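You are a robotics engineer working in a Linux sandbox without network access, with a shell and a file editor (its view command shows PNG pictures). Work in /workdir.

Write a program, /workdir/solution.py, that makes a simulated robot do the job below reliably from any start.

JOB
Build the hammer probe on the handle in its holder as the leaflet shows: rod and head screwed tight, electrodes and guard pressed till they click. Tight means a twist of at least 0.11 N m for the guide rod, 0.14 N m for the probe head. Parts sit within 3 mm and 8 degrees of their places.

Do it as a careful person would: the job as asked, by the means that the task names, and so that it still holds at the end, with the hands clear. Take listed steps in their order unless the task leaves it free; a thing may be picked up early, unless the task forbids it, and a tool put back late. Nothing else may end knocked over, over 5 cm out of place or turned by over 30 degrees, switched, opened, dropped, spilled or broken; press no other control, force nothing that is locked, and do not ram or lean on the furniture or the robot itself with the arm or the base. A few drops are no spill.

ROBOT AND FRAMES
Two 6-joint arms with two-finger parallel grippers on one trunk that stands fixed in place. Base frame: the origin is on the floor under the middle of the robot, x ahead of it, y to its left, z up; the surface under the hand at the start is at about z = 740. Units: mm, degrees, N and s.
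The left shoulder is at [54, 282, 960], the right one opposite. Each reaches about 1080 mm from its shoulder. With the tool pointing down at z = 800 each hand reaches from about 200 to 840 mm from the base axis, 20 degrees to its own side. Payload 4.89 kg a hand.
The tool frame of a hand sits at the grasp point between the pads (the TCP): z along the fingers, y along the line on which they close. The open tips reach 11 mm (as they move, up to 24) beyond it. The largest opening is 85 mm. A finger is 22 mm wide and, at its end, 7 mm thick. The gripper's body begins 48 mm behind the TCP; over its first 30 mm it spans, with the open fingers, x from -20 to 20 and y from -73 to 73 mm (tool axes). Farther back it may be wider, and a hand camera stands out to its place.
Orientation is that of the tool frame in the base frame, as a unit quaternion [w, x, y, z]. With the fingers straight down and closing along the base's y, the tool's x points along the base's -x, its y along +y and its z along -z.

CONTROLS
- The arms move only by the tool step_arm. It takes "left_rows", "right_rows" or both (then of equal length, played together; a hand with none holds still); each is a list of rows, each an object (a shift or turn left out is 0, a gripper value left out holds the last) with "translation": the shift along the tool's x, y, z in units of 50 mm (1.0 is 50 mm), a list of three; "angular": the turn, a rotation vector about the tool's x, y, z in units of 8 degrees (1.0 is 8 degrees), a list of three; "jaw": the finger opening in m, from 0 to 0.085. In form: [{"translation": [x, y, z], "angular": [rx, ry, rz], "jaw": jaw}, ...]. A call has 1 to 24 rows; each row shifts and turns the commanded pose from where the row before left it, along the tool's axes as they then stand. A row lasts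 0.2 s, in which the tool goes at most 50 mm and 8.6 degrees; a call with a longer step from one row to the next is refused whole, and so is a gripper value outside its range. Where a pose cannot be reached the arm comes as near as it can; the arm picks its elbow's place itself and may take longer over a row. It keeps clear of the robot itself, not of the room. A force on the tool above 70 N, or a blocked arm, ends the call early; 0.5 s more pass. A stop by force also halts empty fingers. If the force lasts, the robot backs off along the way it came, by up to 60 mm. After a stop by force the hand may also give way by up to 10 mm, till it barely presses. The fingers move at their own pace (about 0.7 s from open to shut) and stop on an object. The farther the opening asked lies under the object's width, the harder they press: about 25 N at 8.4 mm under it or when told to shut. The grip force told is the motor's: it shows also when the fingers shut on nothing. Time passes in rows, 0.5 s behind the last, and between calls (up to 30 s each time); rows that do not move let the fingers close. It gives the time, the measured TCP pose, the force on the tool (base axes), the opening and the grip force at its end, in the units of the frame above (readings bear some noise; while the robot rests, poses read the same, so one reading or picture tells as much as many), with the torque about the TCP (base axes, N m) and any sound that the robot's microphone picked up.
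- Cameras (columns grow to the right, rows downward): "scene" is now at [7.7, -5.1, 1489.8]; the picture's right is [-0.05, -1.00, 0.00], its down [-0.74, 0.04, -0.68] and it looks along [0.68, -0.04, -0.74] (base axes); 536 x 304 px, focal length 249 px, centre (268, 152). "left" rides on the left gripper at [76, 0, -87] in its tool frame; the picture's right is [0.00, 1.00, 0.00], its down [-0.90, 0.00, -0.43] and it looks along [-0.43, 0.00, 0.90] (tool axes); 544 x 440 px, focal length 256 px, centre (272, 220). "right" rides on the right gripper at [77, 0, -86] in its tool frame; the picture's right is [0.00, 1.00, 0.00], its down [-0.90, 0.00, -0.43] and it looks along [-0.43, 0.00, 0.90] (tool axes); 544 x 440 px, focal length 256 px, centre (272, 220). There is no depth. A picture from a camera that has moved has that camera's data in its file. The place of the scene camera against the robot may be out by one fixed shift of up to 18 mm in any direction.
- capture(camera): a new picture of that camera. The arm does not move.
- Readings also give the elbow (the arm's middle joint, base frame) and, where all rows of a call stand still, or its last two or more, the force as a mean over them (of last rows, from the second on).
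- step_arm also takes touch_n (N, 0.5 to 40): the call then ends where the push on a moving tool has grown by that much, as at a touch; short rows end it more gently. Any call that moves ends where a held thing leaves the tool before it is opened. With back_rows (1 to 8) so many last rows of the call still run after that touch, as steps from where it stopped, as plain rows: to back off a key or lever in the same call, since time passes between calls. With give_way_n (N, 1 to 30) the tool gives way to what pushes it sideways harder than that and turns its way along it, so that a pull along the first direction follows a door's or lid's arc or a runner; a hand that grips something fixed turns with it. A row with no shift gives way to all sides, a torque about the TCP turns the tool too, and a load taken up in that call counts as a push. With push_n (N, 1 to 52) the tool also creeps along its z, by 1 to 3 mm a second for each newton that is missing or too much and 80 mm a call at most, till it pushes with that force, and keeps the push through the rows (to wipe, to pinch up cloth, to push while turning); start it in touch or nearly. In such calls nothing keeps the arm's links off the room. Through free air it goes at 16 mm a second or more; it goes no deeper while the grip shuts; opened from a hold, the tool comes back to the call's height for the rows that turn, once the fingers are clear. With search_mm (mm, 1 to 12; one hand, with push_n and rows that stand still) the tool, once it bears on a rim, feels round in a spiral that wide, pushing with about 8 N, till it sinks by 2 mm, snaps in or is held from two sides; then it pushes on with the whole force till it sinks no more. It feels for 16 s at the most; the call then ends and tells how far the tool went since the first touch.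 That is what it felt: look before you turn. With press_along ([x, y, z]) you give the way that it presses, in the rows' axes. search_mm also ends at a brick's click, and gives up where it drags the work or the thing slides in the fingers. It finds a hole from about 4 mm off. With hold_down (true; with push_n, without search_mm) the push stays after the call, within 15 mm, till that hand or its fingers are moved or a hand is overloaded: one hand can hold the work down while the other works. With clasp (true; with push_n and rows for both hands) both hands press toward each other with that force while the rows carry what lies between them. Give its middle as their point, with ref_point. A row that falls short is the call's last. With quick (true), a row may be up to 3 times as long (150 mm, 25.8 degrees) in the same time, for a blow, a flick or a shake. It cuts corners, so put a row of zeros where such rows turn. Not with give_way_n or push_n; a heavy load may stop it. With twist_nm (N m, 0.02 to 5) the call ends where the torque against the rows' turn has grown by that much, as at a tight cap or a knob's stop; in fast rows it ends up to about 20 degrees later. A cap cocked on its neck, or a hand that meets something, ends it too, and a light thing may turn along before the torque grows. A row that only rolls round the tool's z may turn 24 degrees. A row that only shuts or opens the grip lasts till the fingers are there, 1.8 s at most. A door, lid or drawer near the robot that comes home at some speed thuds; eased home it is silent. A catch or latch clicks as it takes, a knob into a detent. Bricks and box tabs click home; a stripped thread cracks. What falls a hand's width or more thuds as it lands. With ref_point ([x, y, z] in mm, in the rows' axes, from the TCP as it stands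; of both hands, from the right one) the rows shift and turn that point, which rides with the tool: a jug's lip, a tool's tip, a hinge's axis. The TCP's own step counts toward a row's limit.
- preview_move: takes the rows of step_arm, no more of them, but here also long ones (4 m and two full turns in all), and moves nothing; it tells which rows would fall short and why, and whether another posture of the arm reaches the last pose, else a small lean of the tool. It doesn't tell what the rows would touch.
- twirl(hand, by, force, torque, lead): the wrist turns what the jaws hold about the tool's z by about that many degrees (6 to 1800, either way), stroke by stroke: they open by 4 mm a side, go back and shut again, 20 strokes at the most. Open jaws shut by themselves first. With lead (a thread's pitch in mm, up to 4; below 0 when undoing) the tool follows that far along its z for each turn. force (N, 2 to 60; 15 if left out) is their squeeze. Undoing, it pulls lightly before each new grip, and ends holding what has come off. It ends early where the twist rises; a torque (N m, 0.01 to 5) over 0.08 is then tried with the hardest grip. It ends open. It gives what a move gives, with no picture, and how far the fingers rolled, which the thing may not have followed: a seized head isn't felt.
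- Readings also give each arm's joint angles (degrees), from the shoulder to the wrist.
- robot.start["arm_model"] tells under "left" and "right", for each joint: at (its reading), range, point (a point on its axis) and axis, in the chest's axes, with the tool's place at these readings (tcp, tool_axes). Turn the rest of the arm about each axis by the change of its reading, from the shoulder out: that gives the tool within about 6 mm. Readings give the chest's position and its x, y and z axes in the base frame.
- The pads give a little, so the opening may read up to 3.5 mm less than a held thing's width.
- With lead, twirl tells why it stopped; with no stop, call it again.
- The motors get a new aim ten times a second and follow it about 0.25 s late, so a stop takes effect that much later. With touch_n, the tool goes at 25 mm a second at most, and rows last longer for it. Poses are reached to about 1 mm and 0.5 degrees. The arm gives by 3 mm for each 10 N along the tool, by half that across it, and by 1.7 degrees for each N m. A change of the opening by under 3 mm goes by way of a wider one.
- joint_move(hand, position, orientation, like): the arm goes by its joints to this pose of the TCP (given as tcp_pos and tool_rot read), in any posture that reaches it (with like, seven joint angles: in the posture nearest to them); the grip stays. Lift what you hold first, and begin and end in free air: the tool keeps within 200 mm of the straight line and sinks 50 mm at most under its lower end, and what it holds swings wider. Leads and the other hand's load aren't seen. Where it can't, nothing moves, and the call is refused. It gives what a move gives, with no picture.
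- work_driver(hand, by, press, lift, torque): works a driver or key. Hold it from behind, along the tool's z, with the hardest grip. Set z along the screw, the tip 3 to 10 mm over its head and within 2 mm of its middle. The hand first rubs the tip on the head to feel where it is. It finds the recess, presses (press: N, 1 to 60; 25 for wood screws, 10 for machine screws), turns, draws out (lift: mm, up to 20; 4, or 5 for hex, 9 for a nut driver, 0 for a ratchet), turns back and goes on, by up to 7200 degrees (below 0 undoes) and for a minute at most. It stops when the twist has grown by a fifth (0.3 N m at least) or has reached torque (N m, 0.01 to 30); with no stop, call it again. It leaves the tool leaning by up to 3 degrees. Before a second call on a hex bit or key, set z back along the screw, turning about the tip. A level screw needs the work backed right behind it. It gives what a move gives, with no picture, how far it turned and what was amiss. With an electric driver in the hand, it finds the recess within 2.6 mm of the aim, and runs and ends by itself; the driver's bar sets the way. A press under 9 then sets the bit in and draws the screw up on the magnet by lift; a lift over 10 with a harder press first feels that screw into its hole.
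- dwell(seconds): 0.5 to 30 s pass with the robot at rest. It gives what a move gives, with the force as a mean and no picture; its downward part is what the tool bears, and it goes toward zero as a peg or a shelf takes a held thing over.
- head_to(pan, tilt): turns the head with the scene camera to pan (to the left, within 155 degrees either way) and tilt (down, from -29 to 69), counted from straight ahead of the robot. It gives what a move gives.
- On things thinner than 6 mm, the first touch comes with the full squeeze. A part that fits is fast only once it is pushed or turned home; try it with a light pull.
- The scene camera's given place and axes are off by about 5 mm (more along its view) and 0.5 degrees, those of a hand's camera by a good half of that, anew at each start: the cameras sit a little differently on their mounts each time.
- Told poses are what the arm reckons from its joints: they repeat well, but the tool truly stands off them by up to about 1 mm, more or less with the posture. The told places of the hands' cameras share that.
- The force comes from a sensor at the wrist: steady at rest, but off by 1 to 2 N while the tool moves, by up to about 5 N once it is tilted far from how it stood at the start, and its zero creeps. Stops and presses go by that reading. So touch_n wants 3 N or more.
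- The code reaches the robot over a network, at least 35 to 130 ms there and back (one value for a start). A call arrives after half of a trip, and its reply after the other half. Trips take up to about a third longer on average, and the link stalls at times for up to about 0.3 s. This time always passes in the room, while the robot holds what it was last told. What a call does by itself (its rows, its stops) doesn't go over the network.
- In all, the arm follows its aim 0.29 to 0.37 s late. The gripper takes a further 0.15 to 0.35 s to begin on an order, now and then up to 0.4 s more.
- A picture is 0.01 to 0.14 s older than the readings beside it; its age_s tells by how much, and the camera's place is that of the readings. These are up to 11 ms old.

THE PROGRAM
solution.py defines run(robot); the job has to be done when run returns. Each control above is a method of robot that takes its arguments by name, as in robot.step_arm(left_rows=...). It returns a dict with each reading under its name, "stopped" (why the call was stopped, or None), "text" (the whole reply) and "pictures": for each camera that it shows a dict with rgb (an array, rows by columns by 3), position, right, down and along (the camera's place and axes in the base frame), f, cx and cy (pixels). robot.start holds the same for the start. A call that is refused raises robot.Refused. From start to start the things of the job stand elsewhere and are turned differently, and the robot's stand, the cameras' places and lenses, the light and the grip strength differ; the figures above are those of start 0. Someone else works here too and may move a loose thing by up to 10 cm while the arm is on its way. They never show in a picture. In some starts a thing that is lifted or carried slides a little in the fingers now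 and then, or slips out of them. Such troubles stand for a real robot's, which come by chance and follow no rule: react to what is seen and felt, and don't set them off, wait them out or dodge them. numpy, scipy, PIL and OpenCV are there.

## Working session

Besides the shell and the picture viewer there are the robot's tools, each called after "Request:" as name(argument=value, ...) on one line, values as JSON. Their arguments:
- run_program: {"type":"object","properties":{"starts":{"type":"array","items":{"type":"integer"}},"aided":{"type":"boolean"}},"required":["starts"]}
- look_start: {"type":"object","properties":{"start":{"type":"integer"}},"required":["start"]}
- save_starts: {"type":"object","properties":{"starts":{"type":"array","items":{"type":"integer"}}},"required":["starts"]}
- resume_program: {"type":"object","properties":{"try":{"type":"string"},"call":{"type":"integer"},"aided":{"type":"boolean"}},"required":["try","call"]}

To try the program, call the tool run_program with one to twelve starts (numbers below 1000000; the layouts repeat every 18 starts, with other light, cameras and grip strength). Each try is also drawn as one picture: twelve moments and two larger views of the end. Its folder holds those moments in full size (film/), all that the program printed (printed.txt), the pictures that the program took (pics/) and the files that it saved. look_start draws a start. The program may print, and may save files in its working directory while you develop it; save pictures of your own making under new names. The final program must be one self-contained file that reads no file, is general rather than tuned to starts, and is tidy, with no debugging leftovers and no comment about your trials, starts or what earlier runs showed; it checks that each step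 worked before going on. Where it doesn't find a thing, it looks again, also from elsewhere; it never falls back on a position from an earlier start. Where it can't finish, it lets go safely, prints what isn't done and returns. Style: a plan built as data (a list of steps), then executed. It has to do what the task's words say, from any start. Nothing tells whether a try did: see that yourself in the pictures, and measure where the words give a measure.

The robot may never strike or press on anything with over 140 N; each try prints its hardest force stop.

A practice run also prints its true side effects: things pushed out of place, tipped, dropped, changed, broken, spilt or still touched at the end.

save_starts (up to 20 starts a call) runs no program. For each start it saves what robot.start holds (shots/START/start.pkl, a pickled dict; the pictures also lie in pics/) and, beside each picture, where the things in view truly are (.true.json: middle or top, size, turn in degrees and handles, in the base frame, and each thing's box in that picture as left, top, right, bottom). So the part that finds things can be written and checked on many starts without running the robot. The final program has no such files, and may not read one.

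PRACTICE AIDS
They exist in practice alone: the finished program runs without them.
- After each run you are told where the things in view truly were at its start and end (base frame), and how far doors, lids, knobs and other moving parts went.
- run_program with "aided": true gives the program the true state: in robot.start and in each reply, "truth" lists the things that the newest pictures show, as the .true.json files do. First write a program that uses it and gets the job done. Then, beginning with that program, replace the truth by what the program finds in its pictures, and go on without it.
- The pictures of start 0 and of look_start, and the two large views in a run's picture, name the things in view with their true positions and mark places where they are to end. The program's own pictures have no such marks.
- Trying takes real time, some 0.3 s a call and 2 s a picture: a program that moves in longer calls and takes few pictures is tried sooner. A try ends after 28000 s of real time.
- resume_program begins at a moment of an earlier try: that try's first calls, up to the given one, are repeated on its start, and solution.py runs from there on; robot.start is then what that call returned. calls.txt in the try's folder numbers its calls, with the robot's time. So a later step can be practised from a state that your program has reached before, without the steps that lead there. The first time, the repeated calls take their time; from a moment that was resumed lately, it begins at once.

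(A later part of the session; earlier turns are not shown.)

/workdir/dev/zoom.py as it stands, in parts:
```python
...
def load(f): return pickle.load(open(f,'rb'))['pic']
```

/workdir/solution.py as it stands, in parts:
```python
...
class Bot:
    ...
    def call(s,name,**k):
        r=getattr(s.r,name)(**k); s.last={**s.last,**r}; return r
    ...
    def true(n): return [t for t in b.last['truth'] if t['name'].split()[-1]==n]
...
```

View /tmp/m.png

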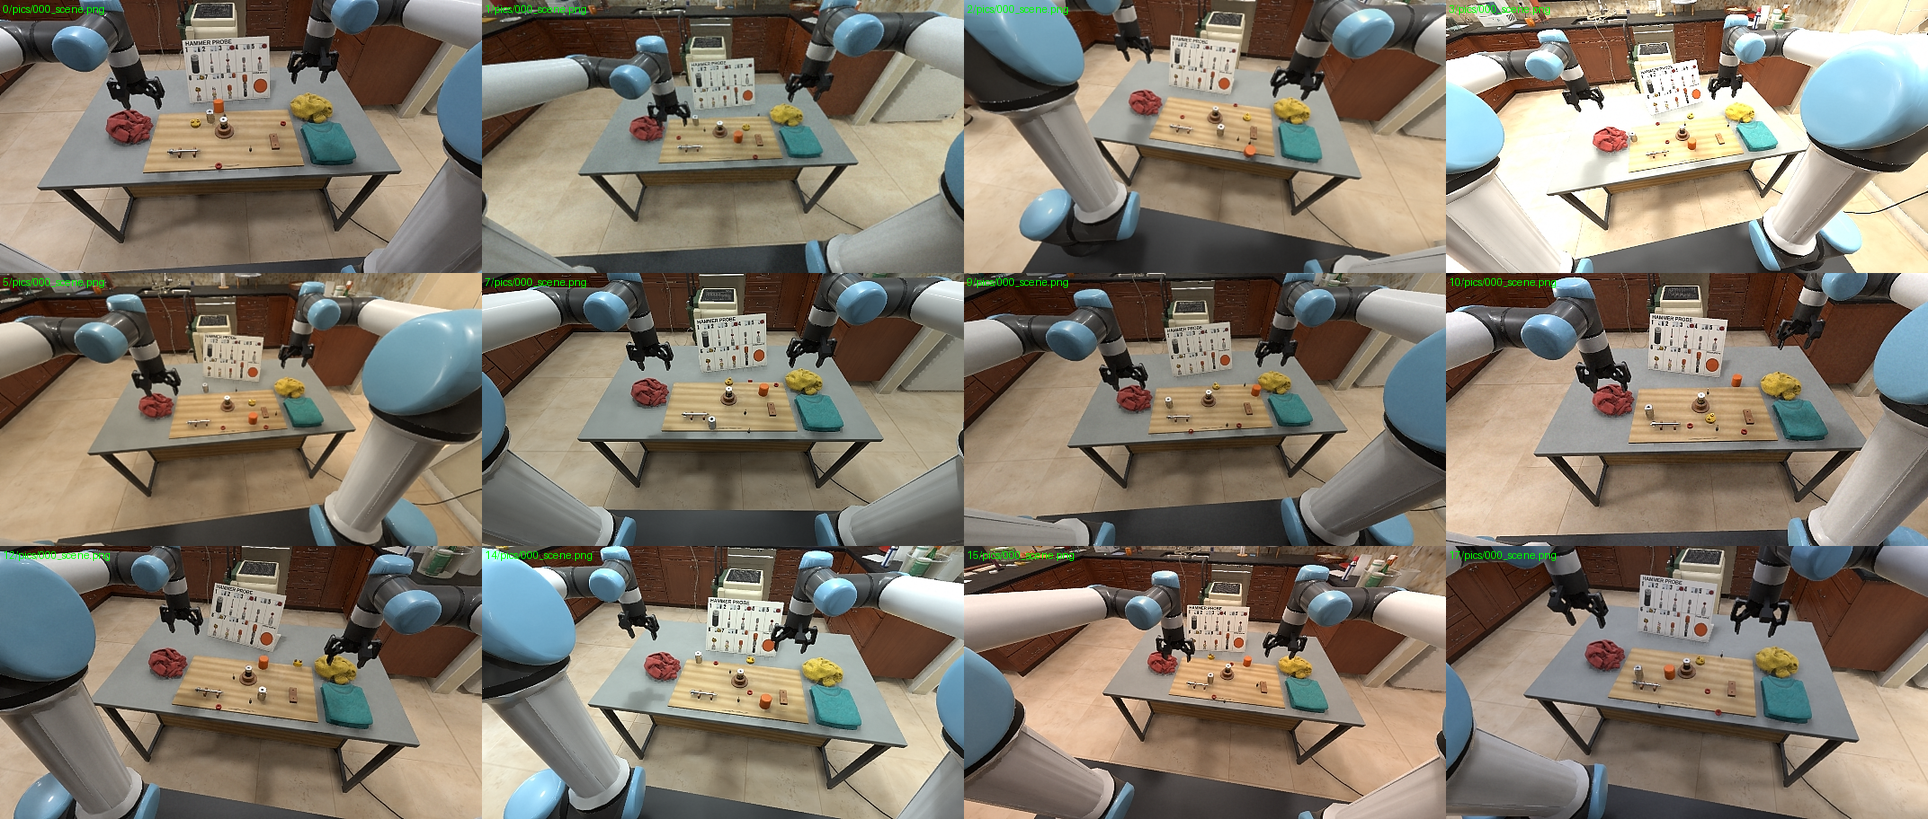

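```bash
mkdir -p /workdir/src && cd /workdir
cat > src/00_base.py <<'E'
"""Build the hammer probe on the handle in its holder, as the leaflet shows.

The hand cameras find the parts by fitting edge models to their pictures, every move is checked
against a model of the work place, and every joint is checked by touch, sound and sight.
Units are mm, degrees, N and N m. Poses are 4 x 4 matrices, in the base frame unless said otherwise.
"""
import itertools
from dataclasses import dataclass

import cv2
import numpy as np
from numpy.linalg import inv, norm
from scipy import ndimage
from scipy.spatial.distance import cdist
from scipy.spatial.transform import Rotation


class Failed(Exception):
    """Something did not work; another try may mend it."""


# ---------------------------------------------------------------------------------------- geometry

X, Y, Z = np.eye(3)


def unit(vectors):
    return vectors / np.maximum(norm(vectors, axis=-1, keepdims=True), 1e-9)


def angle(a, b):
    return np.degrees(np.arccos(np.clip(np.sum(unit(a) * unit(b), axis=-1), -1, 1)))


def shift(vector):
    pose = np.eye(4)
    pose[:3, 3] = vector
    return pose


def turn(rotvec):
    pose = np.eye(4)
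    pose[:3, :3] = cv2.Rodrigues(np.radians(np.asarray(rotvec, float)))[0]
    return pose


def rotvec_of(poses):
    return Rotation.from_matrix(poses[..., :3, :3]).as_rotvec(degrees=True)


def apply(pose, points):
    return points @ pose[:3, :3].T + pose[:3, 3]


def about(point, rotvec):
    """The motion that turns about an axis through the point."""
    return shift(point) @ turn(rotvec) @ shift(-point)


def blend(start, end, count):
    """count + 1 poses along the straight way from start to end."""
    rotvec, way = rotvec_of(inv(start) @ end), end[:3, 3] - start[:3, 3]
    return np.array([shift(way * s) @ start @ turn(rotvec * s) for s in np.linspace(0, 1, count + 1)])


DOWN = turn(180 * Y)


def pointing(yaw, lean):
    """A tool that points down, leant towards the heading yaw, with its camera on the low side."""
    return turn(yaw * Z) @ turn(-lean * Y) @ DOWN


class Solids:
    """Boxes and cylinders, each given as (pose of its middle, half sizes, is it round)."""

    def __init__(self, items):
        into = np.array([inv(pose) for pose, _, _ in items], np.float32)
        self.axes, self.offsets = into[:, :3, :3].transpose(1, 2, 0), into[:, :3, 3].T
        self.half = np.array([half for _, half, _ in items], np.float32).T
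        self.round = np.array([is_round for _, _, is_round in items])

    def distance(self, points):
        """The signed distance from each point to the nearest solid."""
        points = points.astype(np.float32)
        x, y, z = (np.abs(points @ self.axes[k] + self.offsets[k]) for k in range(3))
        x, y = np.where(self.round, np.sqrt(x * x + y * y), x), np.where(self.round, 0, y)
        x, y, z = x - self.half[0], y - self.half[1], z - self.half[2]
        outside = np.sqrt(np.maximum(x, 0) ** 2 + np.maximum(y, 0) ** 2 + np.maximum(z, 0) ** 2)
        return (outside + np.minimum(np.maximum(np.maximum(x, y), z), 0)).min(axis=-1)


E
cat > src/10_kit.py <<'E'
# ----------------------------------------------------------------------------------------- the kit

@dataclass(frozen=True)
class Shape:
    """A turned part. Its frame has z along its axis, from its foot to its top as it is mounted."""
    name: str
    tubes: tuple          # (x offset, z from, z to, radius, bore radius)
    rings: tuple = ()     # further circles that show: (x offset, z, radius)
    colour: str = 'steel'
    grips: tuple = ()     # (height on the axis, depth of that point behind the finger tips, width)
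    squeeze: float = 10   # how far under the width the fingers are told to go
    reversible: bool = False

    @property
    def height(self):
        return max(tube[2] for tube in self.tubes)

    @property
    def radius(self):
        return max(tube[3] for tube in self.tubes)


HOLDER = Shape('holder', ((0, 0, 6, 42, 0), (0, 6, 34, 30, 16)))
HANDLE = Shape('handle', ((0, 0, 62, 16, 0), (0, 62, 78, 16, 5.5)))
ROD = Shape('guide rod', ((0, 0, 10, 4, 0), (0, 10, 23, 11, 0), (0, 23, 122, 5, 0), (0, 122, 134, 4, 0)),
            grips=((100, 16, 10), (69, 6, 10)))
BUFFER = Shape('buffer', ((0, 0, 12, 13, 6),), colour='red', grips=((6, 3.5, 26),), squeeze=4, reversible=True)
WEIGHT = Shape('slide weight', ((0, 0, 62, 18, 5.5),), grips=((45, 10, 36), (31, 10, 36)), reversible=True)
HEAD = Shape('probe head', ((0, 0, 13, 23, 0), (0, 13, 17, 21, 0), (12.5, 17, 29, 6.5, 3), (-12.5, 17, 29, 6.5, 3)),
             colour='yellow', grips=((7, 4, 46),))
ELECTRODE = Shape('electrode', ((0, 0, 9, 2.5, 0), (0, 9, 22, 6, 0), (0, 22, 45, 1.6, 0)), colour='black',
                  grips=((17.5, 4.5, 12), (22, 4.5, 12)))
GUARD = Shape('guard', ((0, 0, 53, 25, 21.5), (0, 53, 56, 22, 0)), colour='orange', grips=((38, 10, 50),))

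# Boxes in the board's frame, whose origin lies on the board's top under the handle: (middle, half sizes).
BOARD = ((-30, 0, -4.5), (170, 317, 4.5))
TABLE = ((0, 0, -109), (900, 900, 100))
FITTINGS = (((-63, -220, 6), (40, 15, 6)), ((-121, 181, 13), (20, 5, 13)), ((-121, 123, 13), (20, 5, 13)))
# Other people's things lie beyond the board's ends, and the leaflet stands behind it.
KEEP_OUT = (((0, 525, 0), (300, 200, 30)), ((0, -525, 0), (300, 200, 30)),
            ((0, 560, 0), (300, 200, 85)), ((0, -560, 0), (300, 200, 85)),
            ((415, 0, 0), (200, 350, 60)), ((435, 0, 0), (200, 350, 140)), ((455, 0, 0), (200, 350, 270)))


@dataclass(eq=False)
class Body:
    shape: Shape
    pose: np.ndarray

    @property
    def axis(self):
        return self.pose[:3, 2]

    @property
    def middle(self):
        return self.at(self.shape.height / 2)

    def at(self, height):
        return self.pose[:3, 3] + height * self.axis

    def solids(self):
        return [(self.pose @ shift((x, 0, (low + high) / 2)), (radius, radius, (high - low) / 2), True)
                for x, low, high, radius, _ in self.shape.tubes]

    def balls(self):
        """Balls (x, y, z, radius) that stand for the body while it is carried."""
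        return np.array([(*apply(self.pose, np.array([x, 0, z])), radius)
                         for x, low, high, radius, _ in self.shape.tubes
                         for z in np.linspace(low, high, 3 + int((high - low) / max(radius, 4)))[1:-1]])


def boxes(frame, items):
    return [(frame @ shift(middle), half, False) for middle, half in items]


E
cat > src/30_arm.py <<'E'
# ---------------------------------------------------------------------------------------- the arms

UPPER_ARM, FOREARM, WRIST_SIDE, WRIST_LINK, TOOL_LENGTH = 425, 392, 134, 100, 242
CAMERA = np.array([76.5, 0, -86.5])
OPEN = 85
TRAVEL_MARGIN = 12


def tip(gap):
    """How far the finger tips reach beyond the TCP at this opening."""
    return 11 + 0.922 * (np.sqrt(57.15 ** 2 - (gap / 2 - 4.9) ** 2) - 43)


def gripper_balls(gap):
    """Balls (x, y, z, radius) in the tool frame that stand for the gripper and its camera."""
    y, z = gap / 2, tip(gap)
    finger = [(x, y + dy, z, 0) for x in (-11, 0, 11) for dy in (0, 7)]
    finger += [(x, y + 3.5, z - dz, 3.5) for x in (-7.5, -2.5, 2.5, 7.5) for dz in (3.5, 9)]
    finger += [(x, y + 6.5, z - dz, 6.5) for x in (-5, 5) for dz in (15, 23, 31)]
    finger += [(x, y + dy, z - dz, 11) for x in (-7, 7) for dy, dz in ((12, 44), (24, 48))]
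    finger += [(x, *place, 12) for x in (-8, 8) for place in ((y / 2 + 40, z / 2 - 60), (y / 4 + 46, -72), (30, -62))]
    body = [(0, y, z, 21) for y in (-21, 0, 21) for z in (-69, -86)]
    body += [(0, 0, z, 39) for z in (-118, -145, -175, -205)]
    body += [(-40, 0, -92, 17), (-40, 0, -108, 17), (52, 0, -108, 16), (81, 10, -98, 23), (81, -10, -98, 23)]
    return np.concatenate([finger, np.array(finger) * (1, -1, 1, 1), body])


class Arm:
    """One arm. Its postures are rows of: heading, upper arm's tilt, elbow's bend, and the tool's
    pitch, side lean and roll against the arm's plane."""

    def __init__(self, cell, name):
        self.cell, self.name = cell, name
        self.side = 1 if name == 'left' else -1
        start = cell.readings
        self.shoulder = start['chest position'] + start['arm_model'][name]['point'][0] @ np.array(start['chest axes'])
        self.mount = np.eye(4)  # the camera's true place against its told one
        self.load = None        # the held body, with its pose in the tool frame

    def reading(self, key):
        return np.array(self.cell.readings[f'{self.name}_{key}'], float)

    @property
    def pose(self):
        pose = shift(self.reading('tcp_pos'))
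        pose[:3, :3] = Rotation.from_quat(np.roll(self.reading('tool_rot'), -1)).as_matrix()
        return pose

    @property
    def gap(self):
        return float(self.reading('finger_gap'))

    @property
    def posture(self):
        return self.solve(self.pose)[0][0]

    # Kinematics

    def solve(self, poses):
        """The postures for the poses, and whether each keeps well inside the arm's limits."""
        poses = np.reshape(poses, (-1, 4, 4))
        wrist = poses[:, :3, 3] - TOOL_LENGTH * poses[:, :3, 2] - self.shoulder
        far = np.maximum(norm(wrist[:, :2], axis=1), WRIST_SIDE + 1)
        heading = np.arctan2(wrist[:, 1], wrist[:, 0]) + self.side * np.arcsin(WRIST_SIDE / far)
        tool = Rotation.from_rotvec(np.outer(-heading, Z)).as_matrix() @ poses[:, :3, :3] @ DOWN[:3, :3]
        pitch = np.arctan2(tool[:, 0, 2], tool[:, 2, 2])
        lean = np.arcsin(np.clip(-tool[:, 1, 2], -1, 1))
        roll = np.arctan2(tool[:, 1, 0], tool[:, 1, 1])
        out = np.sqrt(far ** 2 - WRIST_SIDE ** 2) - WRIST_LINK * np.cos(pitch)
        up = wrist[:, 2] + WRIST_LINK * np.sin(pitch)
        bend = np.arccos(np.clip((out ** 2 + up ** 2 - UPPER_ARM ** 2 - FOREARM ** 2) / (2 * UPPER_ARM * FOREARM), -1, 1))
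        tilt = np.arctan2(out, up) - np.arctan2(FOREARM * np.sin(bend), UPPER_ARM + FOREARM * np.cos(bend))
        postures = np.degrees(np.stack([heading, tilt, bend, pitch, lean, roll], axis=1))
        _, tilt, bend, pitch, lean, roll = postures.T
        return postures, ((bend > 22) & (bend < 150) & (np.abs(tilt) < 88) & (np.abs(tilt + bend - pitch - 100) < 155)
                          & (np.abs(lean) < 68) & (np.abs(roll) < 169))

    def links(self, postures):
        """The tool poses for the postures, and the balls (x, y, z, radius) that stand for the arm."""
        heading, tilt, bend, pitch, lean, roll = np.radians(postures).T[:, :, None]
        ahead, inward = np.cos(heading) * X + np.sin(heading) * Y, self.side * (np.sin(heading) * X - np.cos(heading) * Y)
        elbow = self.shoulder + UPPER_ARM * (np.sin(tilt) * ahead + np.cos(tilt) * Z)
        end = elbow + FOREARM * (np.sin(tilt + bend) * ahead + np.cos(tilt + bend) * Z)
        knuckle, link = end + WRIST_SIDE * inward, np.cos(pitch) * ahead - np.sin(pitch) * Z
        wrist = knuckle + WRIST_LINK * link
        poses = np.tile(np.eye(4), (len(postures), 1, 1))
        poses[:, :3, :3] = (Rotation.from_rotvec(heading * Z) * Rotation.from_euler('YXZ', np.hstack([pitch, lean, roll]))
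                            ).as_matrix() @ DOWN[:3, :3]
        poses[:, :3, 3] = wrist + TOOL_LENGTH * poses[:, :3, 2]
        chains = ((self.shoulder + 138 * inward, elbow + 138 * inward, 66, 6), (elbow, end, 52, 9),
                  (end - 20 * inward, knuckle + 20 * inward, 47, 5), (knuckle - 20 * link, wrist + 20 * link, 47, 4),
                  (wrist - 25 * poses[:, :3, 2], wrist, 47, 2))
        balls = [np.insert(a + s * (b - a), 3, radius, axis=1)
                 for a, b, radius, count in chains for s in np.linspace(0, 1, count)]
        return poses, np.stack(balls, axis=1)

    def balls(self, postures, gap, load=None):
        """All balls of the arm, its gripper and a load, for each posture."""
        poses, arm = self.links(postures)
        hand = np.concatenate([gripper_balls(gap), load.balls()]) if load else gripper_balls(gap)
        placed = np.tile(hand, (len(poses), 1, 1))
        placed[..., :3] = hand[:, :3] @ poses[:, :3, :3].transpose(0, 2, 1) + poses[:, None, :3, 3]
        return np.concatenate([placed, arm], axis=1)

    def present_balls(self):
        return self.balls(self.posture[None], self.gap, self.load)[0]

    def clearance(self, postures, gap, solids, others=None, load=None):
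        """The least distance over the postures to the solids and to the other arm's balls."""
        balls = self.balls(postures, gap, load).reshape(-1, 4)
        least = (solids.distance(balls[:, :3]) - balls[:, 3]).min()
        if others is not None:
            least = min(least, (cdist(balls[:, :3], others[:, :3]) - balls[:, 3:] - others[:, 3]).min())
        return least

    def fits(self, poses, gap, solids, margin, others=None, load=None):
        """Whether the arm can go through the poses and keep the margin."""
        postures, reached = self.solve(poses)
        return (reached.all() and np.abs(np.diff(postures, axis=0)).max(initial=0) < 90
                and self.clearance(postures, gap, solids, others, load) >= margin)

    def effort(self, postures, start=None):
        """About how many rows it takes to get to the postures."""
        change = postures - (self.posture if start is None else start)
        return norm(change * (0.3, 0.25, 0.2, 0.13, 0.13, 0.12), axis=-1)

    # Motion

    def play(self, rows, **options):
        """Play the rows. Tells whether a touch or a twist that the options ask for ended them."""
        for first in range(0, len(rows), 24):
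            stopped = self.cell.call('step_arm', **{f'{self.name}_rows': rows[first:first + 24]}, **options)
            if self.load and (self.gap < 2 or 'left the tool' in stopped):
                name, self.load = self.load.shape.name, None
                raise Failed(f'the {name} slipped out of the {self.name} hand')
            if 'asked' in stopped:
                return True
            if stopped:
                raise Failed(f'the {self.name} arm was stopped: {stopped}')
        return False

    def follow(self, poses, rest=0, **options):
        steps = inv(poses[:-1]) @ poses[1:]
        rows = [{'translation': (step[:3, 3] / 50).tolist(), 'angular': (rotvec / 8).tolist()}
                for step, rotvec in zip(steps, rotvec_of(steps))]
        return self.play(rows + [{}] * rest, **options)

    def line(self, goal, step=15, **options):
        """Go straight to the goal, by so many mm a row."""
        start = self.pose
        length = max(norm(goal[:3, 3] - start[:3, 3]) / step, norm(rotvec_of(inv(start) @ goal)) / 6)
        return self.follow(blend(start, goal, int(length) + 1), **options)

    def set_gap(self, gap):
        if abs(gap - self.gap) > 2:
            self.play([{'jaw': float(np.clip(gap, 0, OPEN)) / 1000}])

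    def travel(self, goal):
        """Go to the goal round everything that is known to be in the way."""
        for _ in range(2):
            for start, end in itertools.pairwise(self.route(self.solve(goal)[0][0])):
                share = np.linspace(0, 1, 40)[:, None]
                poses = self.links(start + share * (end - start))[0]
                steps = inv(poses[:-1]) @ poses[1:]
                rows = np.maximum(norm(steps[:, :3, 3], axis=1) / (30 if self.load else 42), norm(rotvec_of(steps), axis=1) / 8)
                rows = np.append(0, np.cumsum(rows + 1e-6))
                marks = np.linspace(0, rows[-1], int(rows[-1]) + 2)
                marks = np.insert(marks, -1, 0.3 * marks[-2] + 0.7 * marks[-1])
                self.follow(self.links(start + np.interp(marks, rows, share[:, 0])[:, None] * (end - start))[0], rest=1)
            miss = inv(self.pose) @ goal
            if norm(miss[:3, 3]) < 4 and norm(rotvec_of(miss)) < 2:
                return
        raise Failed(f'the {self.name} arm did not get where it was sent')

    def route(self, end):
        """The shortest free way to the posture, over two postures in between at the most."""
        start, solids, others = self.posture, self.cell.solids(), self.cell.other(self).present_balls()
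        room = [self.clearance(posture[None], self.gap, solids, others, self.load) for posture in (start, end)]
        stops, limits = [start, end], [min(TRAVEL_MARGIN, r - 1.5) for r in room]
        known = {}

        def free(i, j):
            if (i, j) not in known:
                count = 3 + int(2.5 * self.effort(stops[j], stops[i]))
                way = np.linspace(stops[i], stops[j], count)
                limit = min(limits[k] if k < 2 else TRAVEL_MARGIN for k in (i, j))
                known[i, j] = all(self.clearance(way[k::3], self.gap, solids, others, self.load) >= limit for k in (1, 2, 0))
            return known[i, j]

        if free(0, 1):
            return stops
        random = self.cell.random
        for spread in (1, 2, 3):
            poses = self.links(start + random.choice((0, 0.5, 1), (24, 1)) * (end - start))[0]
            poses[:, :3, 3] += spread * random.uniform((-70, -50, 0), (20, 50, 110), (24, 3))
            postures, reached = self.solve(poses)
            stops += [p for p in postures[reached] if self.clearance(p[None], self.gap, solids, others, self.load) > TRAVEL_MARGIN]
            between = range(2, len(stops))
            ways = [(0, *via, 1) for count in (1, 2) for via in itertools.permutations(between, count)]
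            table = np.array([self.effort(np.array(stops), stop) for stop in stops]) + 4
            for way in sorted(ways, key=lambda w: table[w[:-1], w[1:]].sum()):
                if free(0, way[1]) and free(way[-2], 1) and all(free(*pair) for pair in itertools.pairwise(way)):
                    return [stops[k] for k in way]
        raise Failed(f'there is no free way for the {self.name} arm')

    def park(self):
        goal = shift(self.shoulder + (420, -40 * self.side, 70)) @ DOWN
        if norm(goal[:3, 3] - self.pose[:3, 3]) > 20:
            self.travel(goal)


E
python --version; cat > dev/build.py <<'E'
import glob,sys
src=''.join(open(f).read() for f in sorted(glob.glob('/workdir/src/*.py')))
open('/workdir/dev/sol.py','w').write(src.rstrip()+'\n')
for t in sys.argv[1:]: src+='\n\n'+open(t).read()
open('/workdir/solution.py','w').write(src.rstrip()+'\n')
E
python dev/build.py && cd dev && python - <<'E'
from sol import *
import pickle
class C: pass
for s in (0,3):
  c=C(); c.readings=pickle.load(open(f'/workdir/shots/{s}/start.pkl','rb'))
  for n in('left','right'):
    a=Arm(c,n); q,ok=a.solve(a.pose); print(q.round(1),ok,a.reading('joint angles'),np.abs(a.links(q)[0][0]-a.pose).max())
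import glob
for f in ['../runs/013_start0/a1.pkl','../runs/014_start0/head_3.pkl']:
  c.readings=pickle.load(open(f,'rb'))['read']; c.readings['arm_model']=pickle.load(open(f'/workdir/shots/0/start.pkl','rb'))['arm_model']
  for n in('left','right'):
    a=Arm(c,n); q,ok=a.solve(a.pose); print(q.round(1),ok,a.reading('joint angles'),np.abs(a.links(q)[0][0]-a.pose).max())
print([tip(g) for g in (0,12,26,46,85)])
E
```

```text
Python 3.13.15
[[ -2.6   3.4 102.   -0.    0.    2.6]] [ True] [  2.6   3.4   0.  102.  105.4  90.    2.6] 2.2737367544323206e-13
[[ 2.7 11.2 88.4  0.1  0.1 -2.7]] [ True] [ 2.7 11.2  0.  88.4 99.4 89.9  2.7] 2.2737367544323206e-13
[[ 1.  18.9 82.4 -0.  -0.  -1.1]] [ True] [ -1.   18.9   0.   82.4 101.4  90.   -1. ] 1.1368683772161603e-13
[[-1.7  8.9 91.2 -0.   0.   1.7]] [ True] [ -1.6   8.9   0.   91.2 100.1  90.   -1.6] 1.1368683772161603e-13
[[ -5.4  46.3  95.4 -12.2 -49.  -74.2]] [ True] [  5.3  46.3   0.   95.4 154.   41.  -74.2] 2.2737367544323206e-13
[[ 9.9 48.1 77.2  6.2 50.  98. ]] [ True] [  9.9  48.    0.   77.2 119.1  40.  -97.9] 2.2737367544323206e-13
[[-2.080e+01  3.790e+01  6.300e+01  2.000e-01  1.000e-01  1.605e+02]] [ True] [ 20.9  37.9   0.   62.9 100.6  90.1 160.4] 2.2737367544323206e-13
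[[ 11.   48.9  93.1 -22.8  45.8  59.2]] [ True] [ 11.1  48.9   0.   93.2 165.   44.2 -59.1] 1.1368683772161603e-13
[np.float64(23.85226628042111), np.float64(24.03653864090074), np.float64(23.514372583504425), np.float64(21.333820528389253), np.float64(11.036032753501926)]
```

```bash
cd /workdir && df -h . | tail -1 && ls runs/016_start1/pics | head -8 && cat > src/40_cell.py <<'E'
# ------------------------------------------------------------------------------------ the work place

SIGHT = unit(np.array([-0.2, 0, 1]))  # the way from a hand's camera that the fingers leave free


class Cell:
    """The robot, and what is known of the things before it."""

    def __init__(self, robot):
        self.robot, self.readings = robot, dict(robot.start)
        self.arms = [Arm(self, 'left'), Arm(self, 'right')]
        self.random = np.random.default_rng(0)
        self.sounds = []
        self.board = None   # the board's frame
        self.holder = None
        self.probe = []     # the handle and what is built on it, from the bottom up
        self.loose = []     # the parts that lie about

    def call(self, control, **arguments):
        """Use a control and keep its readings. Tells why it was stopped, if it was."""
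        reply = getattr(self.robot, control)(**arguments)
        self.readings.update(reply)
        for line in reply['text'].splitlines():
            if line.startswith('heard:'):
                self.sounds += line[6:].replace(',', ' ').split()
        return reply['stopped'] or ''

    def other(self, arm):
        return self.arms[arm is self.arms[0]]

    def solids(self, without=()):
        if self.board is None:
            return Solids(boxes(np.eye(4), [((800, 0, 0), (600, 900, 880)), ((1150, 0, 0), (220, 900, 1020))]))
        items = boxes(self.board, (TABLE, BOARD, *FITTINGS, *KEEP_OUT))
        for body in (self.holder, *self.probe, *self.loose):
            if body not in without:
                items += body.solids()
        return Solids(items)

    def viewpoint(self, arm, target, distance, slant=(0, 50), unlike=(), without=()):
        """The nearest free pose from which the arm's camera sees the target at that distance and slant
        from the upright, and from another side than the cameras at the places in unlike."""
        turns = np.array([pointing(yaw, lean) for yaw in range(0, 360, 20) for lean in (-25, -10, 0, 15, 30, 45)])
        eyes = target - distance * turns[:, :3, :3] @ SIGHT
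        poses = turns.copy()
        poses[:, :3, 3] = eyes - turns[:, :3, :3] @ CAMERA
        postures, good = arm.solve(poses)
        slants = angle(eyes - target, Z)
        good &= (slants >= slant[0]) & (slants <= slant[1])
        for eye in unlike:
            good &= angle(eyes - target, eye - target) > 30
        solids, screens, others = self.solids(), self.solids(without), self.other(arm).present_balls()
        for k in np.argsort(arm.effort(postures)):
            if good[k] and arm.clearance(postures[k][None], arm.gap, solids, others, arm.load) > TRAVEL_MARGIN + 4:
                ray = np.linspace(target, eyes[k], 24)[5:]
                if self.board is None or min(screens.distance(ray).min(), (cdist(ray, others[:, :3]) - others[:, 3]).min()) > 12:
                    return poses[k]
        return None


E
cat > dev/collect1.py <<'E'
import pickle,time
def run(robot):
    c=Cell(robot); shots=[]; t0=time.time()
    def snap(arm,tag):
        r=robot.capture(camera=arm.name); pic=dict(r['pictures'][arm.name])
        pic['rgb']=cv2.imencode('.png',pic['rgb'])[1]
        shots.append(dict(pic=pic,tag=tag,arm=arm.name,truth=r['truth'],read={k:v for k,v in c.readings.items() if k not in('pictures','truth')}))
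        return r['truth'],pic['position']
    T={}
    def note(tr):
        for t in tr: T[t['name'],round(t['centre'][0],-1),round(t['centre'][1],-1)]=t
    note(robot.start['truth'])
    try:
        for arm in c.arms:
            for x in (600,820):
                p=c.viewpoint(arm,np.array([x,150*arm.side,750.]),400,slant=(0,28))
                arm.travel(p); note(snap(arm,'survey')[0])
            arm.park()
        SH={'buffer':BUFFER,'weight':WEIGHT,'head':HEAD,'electrode':ELECTRODE,'guard':GUARD,'rod':ROD}
        H=[t for t in T.values() if t['name']=='probe handle'][0]['centre']
        c.board=shift((H[0],H[1],749)); c.holder=Body(HOLDER,c.board); c.probe=[Body(HANDLE,c.board)]
        for t in T.values():
            s=SH.get(t['name'].split()[-1])
            if s is None: continue
            R=turn(90*X) if s is ROD else turn(Y*t['tilt']*np.sign(t['centre'][0]-H[0]))
            b=Body(s,shift(t['centre'])@R@shift(-Z*s.height/2))
            if all(norm(b.middle-o.middle)>8 for o in c.loose): c.loose.append(b)
        for arm in c.arms:
            seen=[]
            for dist,sl in ((170,(0,15)),(190,(35,60)),(260,(20,45)),(180,(35,60)),(170,(20,45)),(240,(30,60))):
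                tgt=c.probe[0].at(55)
                p=c.viewpoint(arm,tgt,dist,slant=sl,unlike=seen,without=c.probe+[c.holder])
                if p is None: print('no calibration view',arm.name,dist,sl); continue
                arm.travel(p); seen.append(snap(arm,'calib')[1])
            for b in c.loose:
                if min(c.arms,key=lambda a:norm(a.shoulder-b.middle)) is not arm: continue
                seen=[]
                for k in range(2):
                    p=c.viewpoint(arm,b.middle,180,unlike=seen,without=[b])
                    if p is None: print('no view',b.shape.name,b.middle,k); continue
                    arm.travel(p); seen.append(snap(arm,(b.shape.name,tuple(b.middle.round())))[1])
            arm.park()
    except Failed as e: print('FAILED',e)
    pickle.dump(dict(shots=shots,truth=list(T.values())),open('shots.pkl','wb'))
    print('sim',c.readings['t'],'real',round(time.time()-t0),'cpu',round(time.process_time()),len(shots))
E
cat > dev/fake.py <<'E'
# kinematic stand-in for the robot: checks the planning code offline
import pickle,json,numpy as np,sys
from scipy.spatial.transform import Rotation as Rot
class Fake:
    class Refused(Exception): pass
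    def __init__(s,n):
        s.start=pickle.load(open(f'/workdir/shots/{n}/start.pkl','rb')); s.r={k:v for k,v in s.start.items() if k!='pictures'}
        T={}
        for c in('scene','left','right'):
            for t in json.load(open(f'/workdir/shots/{n}/pics/000_{c}.true.json'))['things']: T[(t['name'],tuple(t['centre']))]=t
        s.start['truth']=list(T.values()); s.P={}
        for h in('left','right'):
            P=np.eye(4);P[:3,3]=s.r[h+'_tcp_pos'];P[:3,:3]=Rot.from_quat(np.roll(s.r[h+'_tool_rot'],-1)).as_matrix(); s.P[h]=P
        s.calls=0
    def step_arm(s,left_rows=(),right_rows=(),**k):
        s.calls+=1
        for h,rows in(('left',left_rows),('right',right_rows)):
            assert len(rows)<=24
            for r in rows:
                t=np.array(r.get('translation',[0,0,0]))*50;a=np.array(r.get('angular',[0,0,0]))*8
                assert np.linalg.norm(t)<=50 and (np.linalg.norm(a)<=8.6 or (abs(a[2])<=24 and not a[:2].any())),(t,a)
                D=np.eye(4);D[:3,3]=t;D[:3,:3]=Rot.from_rotvec(a,degrees=True).as_matrix(); s.P[h]=s.P[h]@D
                if 'jaw' in r: s.r[h+'_finger_gap']=r['jaw']*1000; s.r['t']+=0.7
            s.r['t']+=0.2*len(rows)+0.3
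            s.r[h+'_tcp_pos']=s.P[h][:3,3].round(1).tolist(); s.r[h+'_tool_rot']=np.roll(Rot.from_matrix(s.P[h][:3,:3]).as_quat(),1).round(3).tolist()
        return dict(s.r,stopped=None,text='')
    def capture(s,camera):
        pic=dict(s.start['pictures'][camera]); pic['position']=(s.P[camera]@[76.5,0,-86.5,1])[:3]
        return dict(pictures={camera:pic},truth=s.start['truth'],stopped=None,text='')
E
python dev/build.py dev/collect1.py && cd /tmp && time python - <<'E'
import sys; sys.path[:0]=['/workdir','/workdir/dev']
import solution,fake
for n in range(18):
    f=fake.Fake(n); print(n,end=' '); solution.run(f)
E
```

```text
/dev/vda        252G  1.7G   80G   3% /
000_left.json
000_left.png
000_right.json
000_right.png
000_scene.json
000_scene.png
003_right.json
003_right.png
0 sim 89.19999999999996 real 2 cpu 2 32
1 no calibration view left 240 (30, 60)
no calibration view right 240 (30, 60)
sim 86.59999999999994 real 1 cpu 4 30
2 sim 85.59999999999995 real 2 cpu 5 32
3 no calibration view left 240 (30, 60)
sim 88.99999999999994 real 2 cpu 6 31
4 sim 85.59999999999992 real 2 cpu 8 32
5 no calibration view left 240 (30, 60)
no calibration view right 240 (30, 60)
sim 83.19999999999995 real 1 cpu 9 28
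6 sim 87.19999999999997 real 1 cpu 10 32
7 sim 88.19999999999995 real 1 cpu 11 32
8 no calibration view left 240 (30, 60)
sim 88.19999999999996 real 1 cpu 12 31
9 sim 90.79999999999994 real 1 cpu 13 32
10 sim 89.59999999999997 real 2 cpu 15 32
11 sim 86.19999999999995 real 2 cpu 17 32
12 sim 89.79999999999995 real 2 cpu 18 32
13 sim 85.19999999999995 real 2 cpu 19 32
14 sim 93.39999999999992 real 2 cpu 21 32
15 no calibration view left 240 (30, 60)
no calibration view right 240 (30, 60)
sim 86.79999999999994 real 1 cpu 22 30
16 sim 81.39999999999993 real 1 cpu 23 30
17 no calibration view right 240 (30, 60)
sim 90.19999999999993 real 1 cpu 25 31
real	0m28.659s
user	0m24.304s
sys	0m0.461s
```

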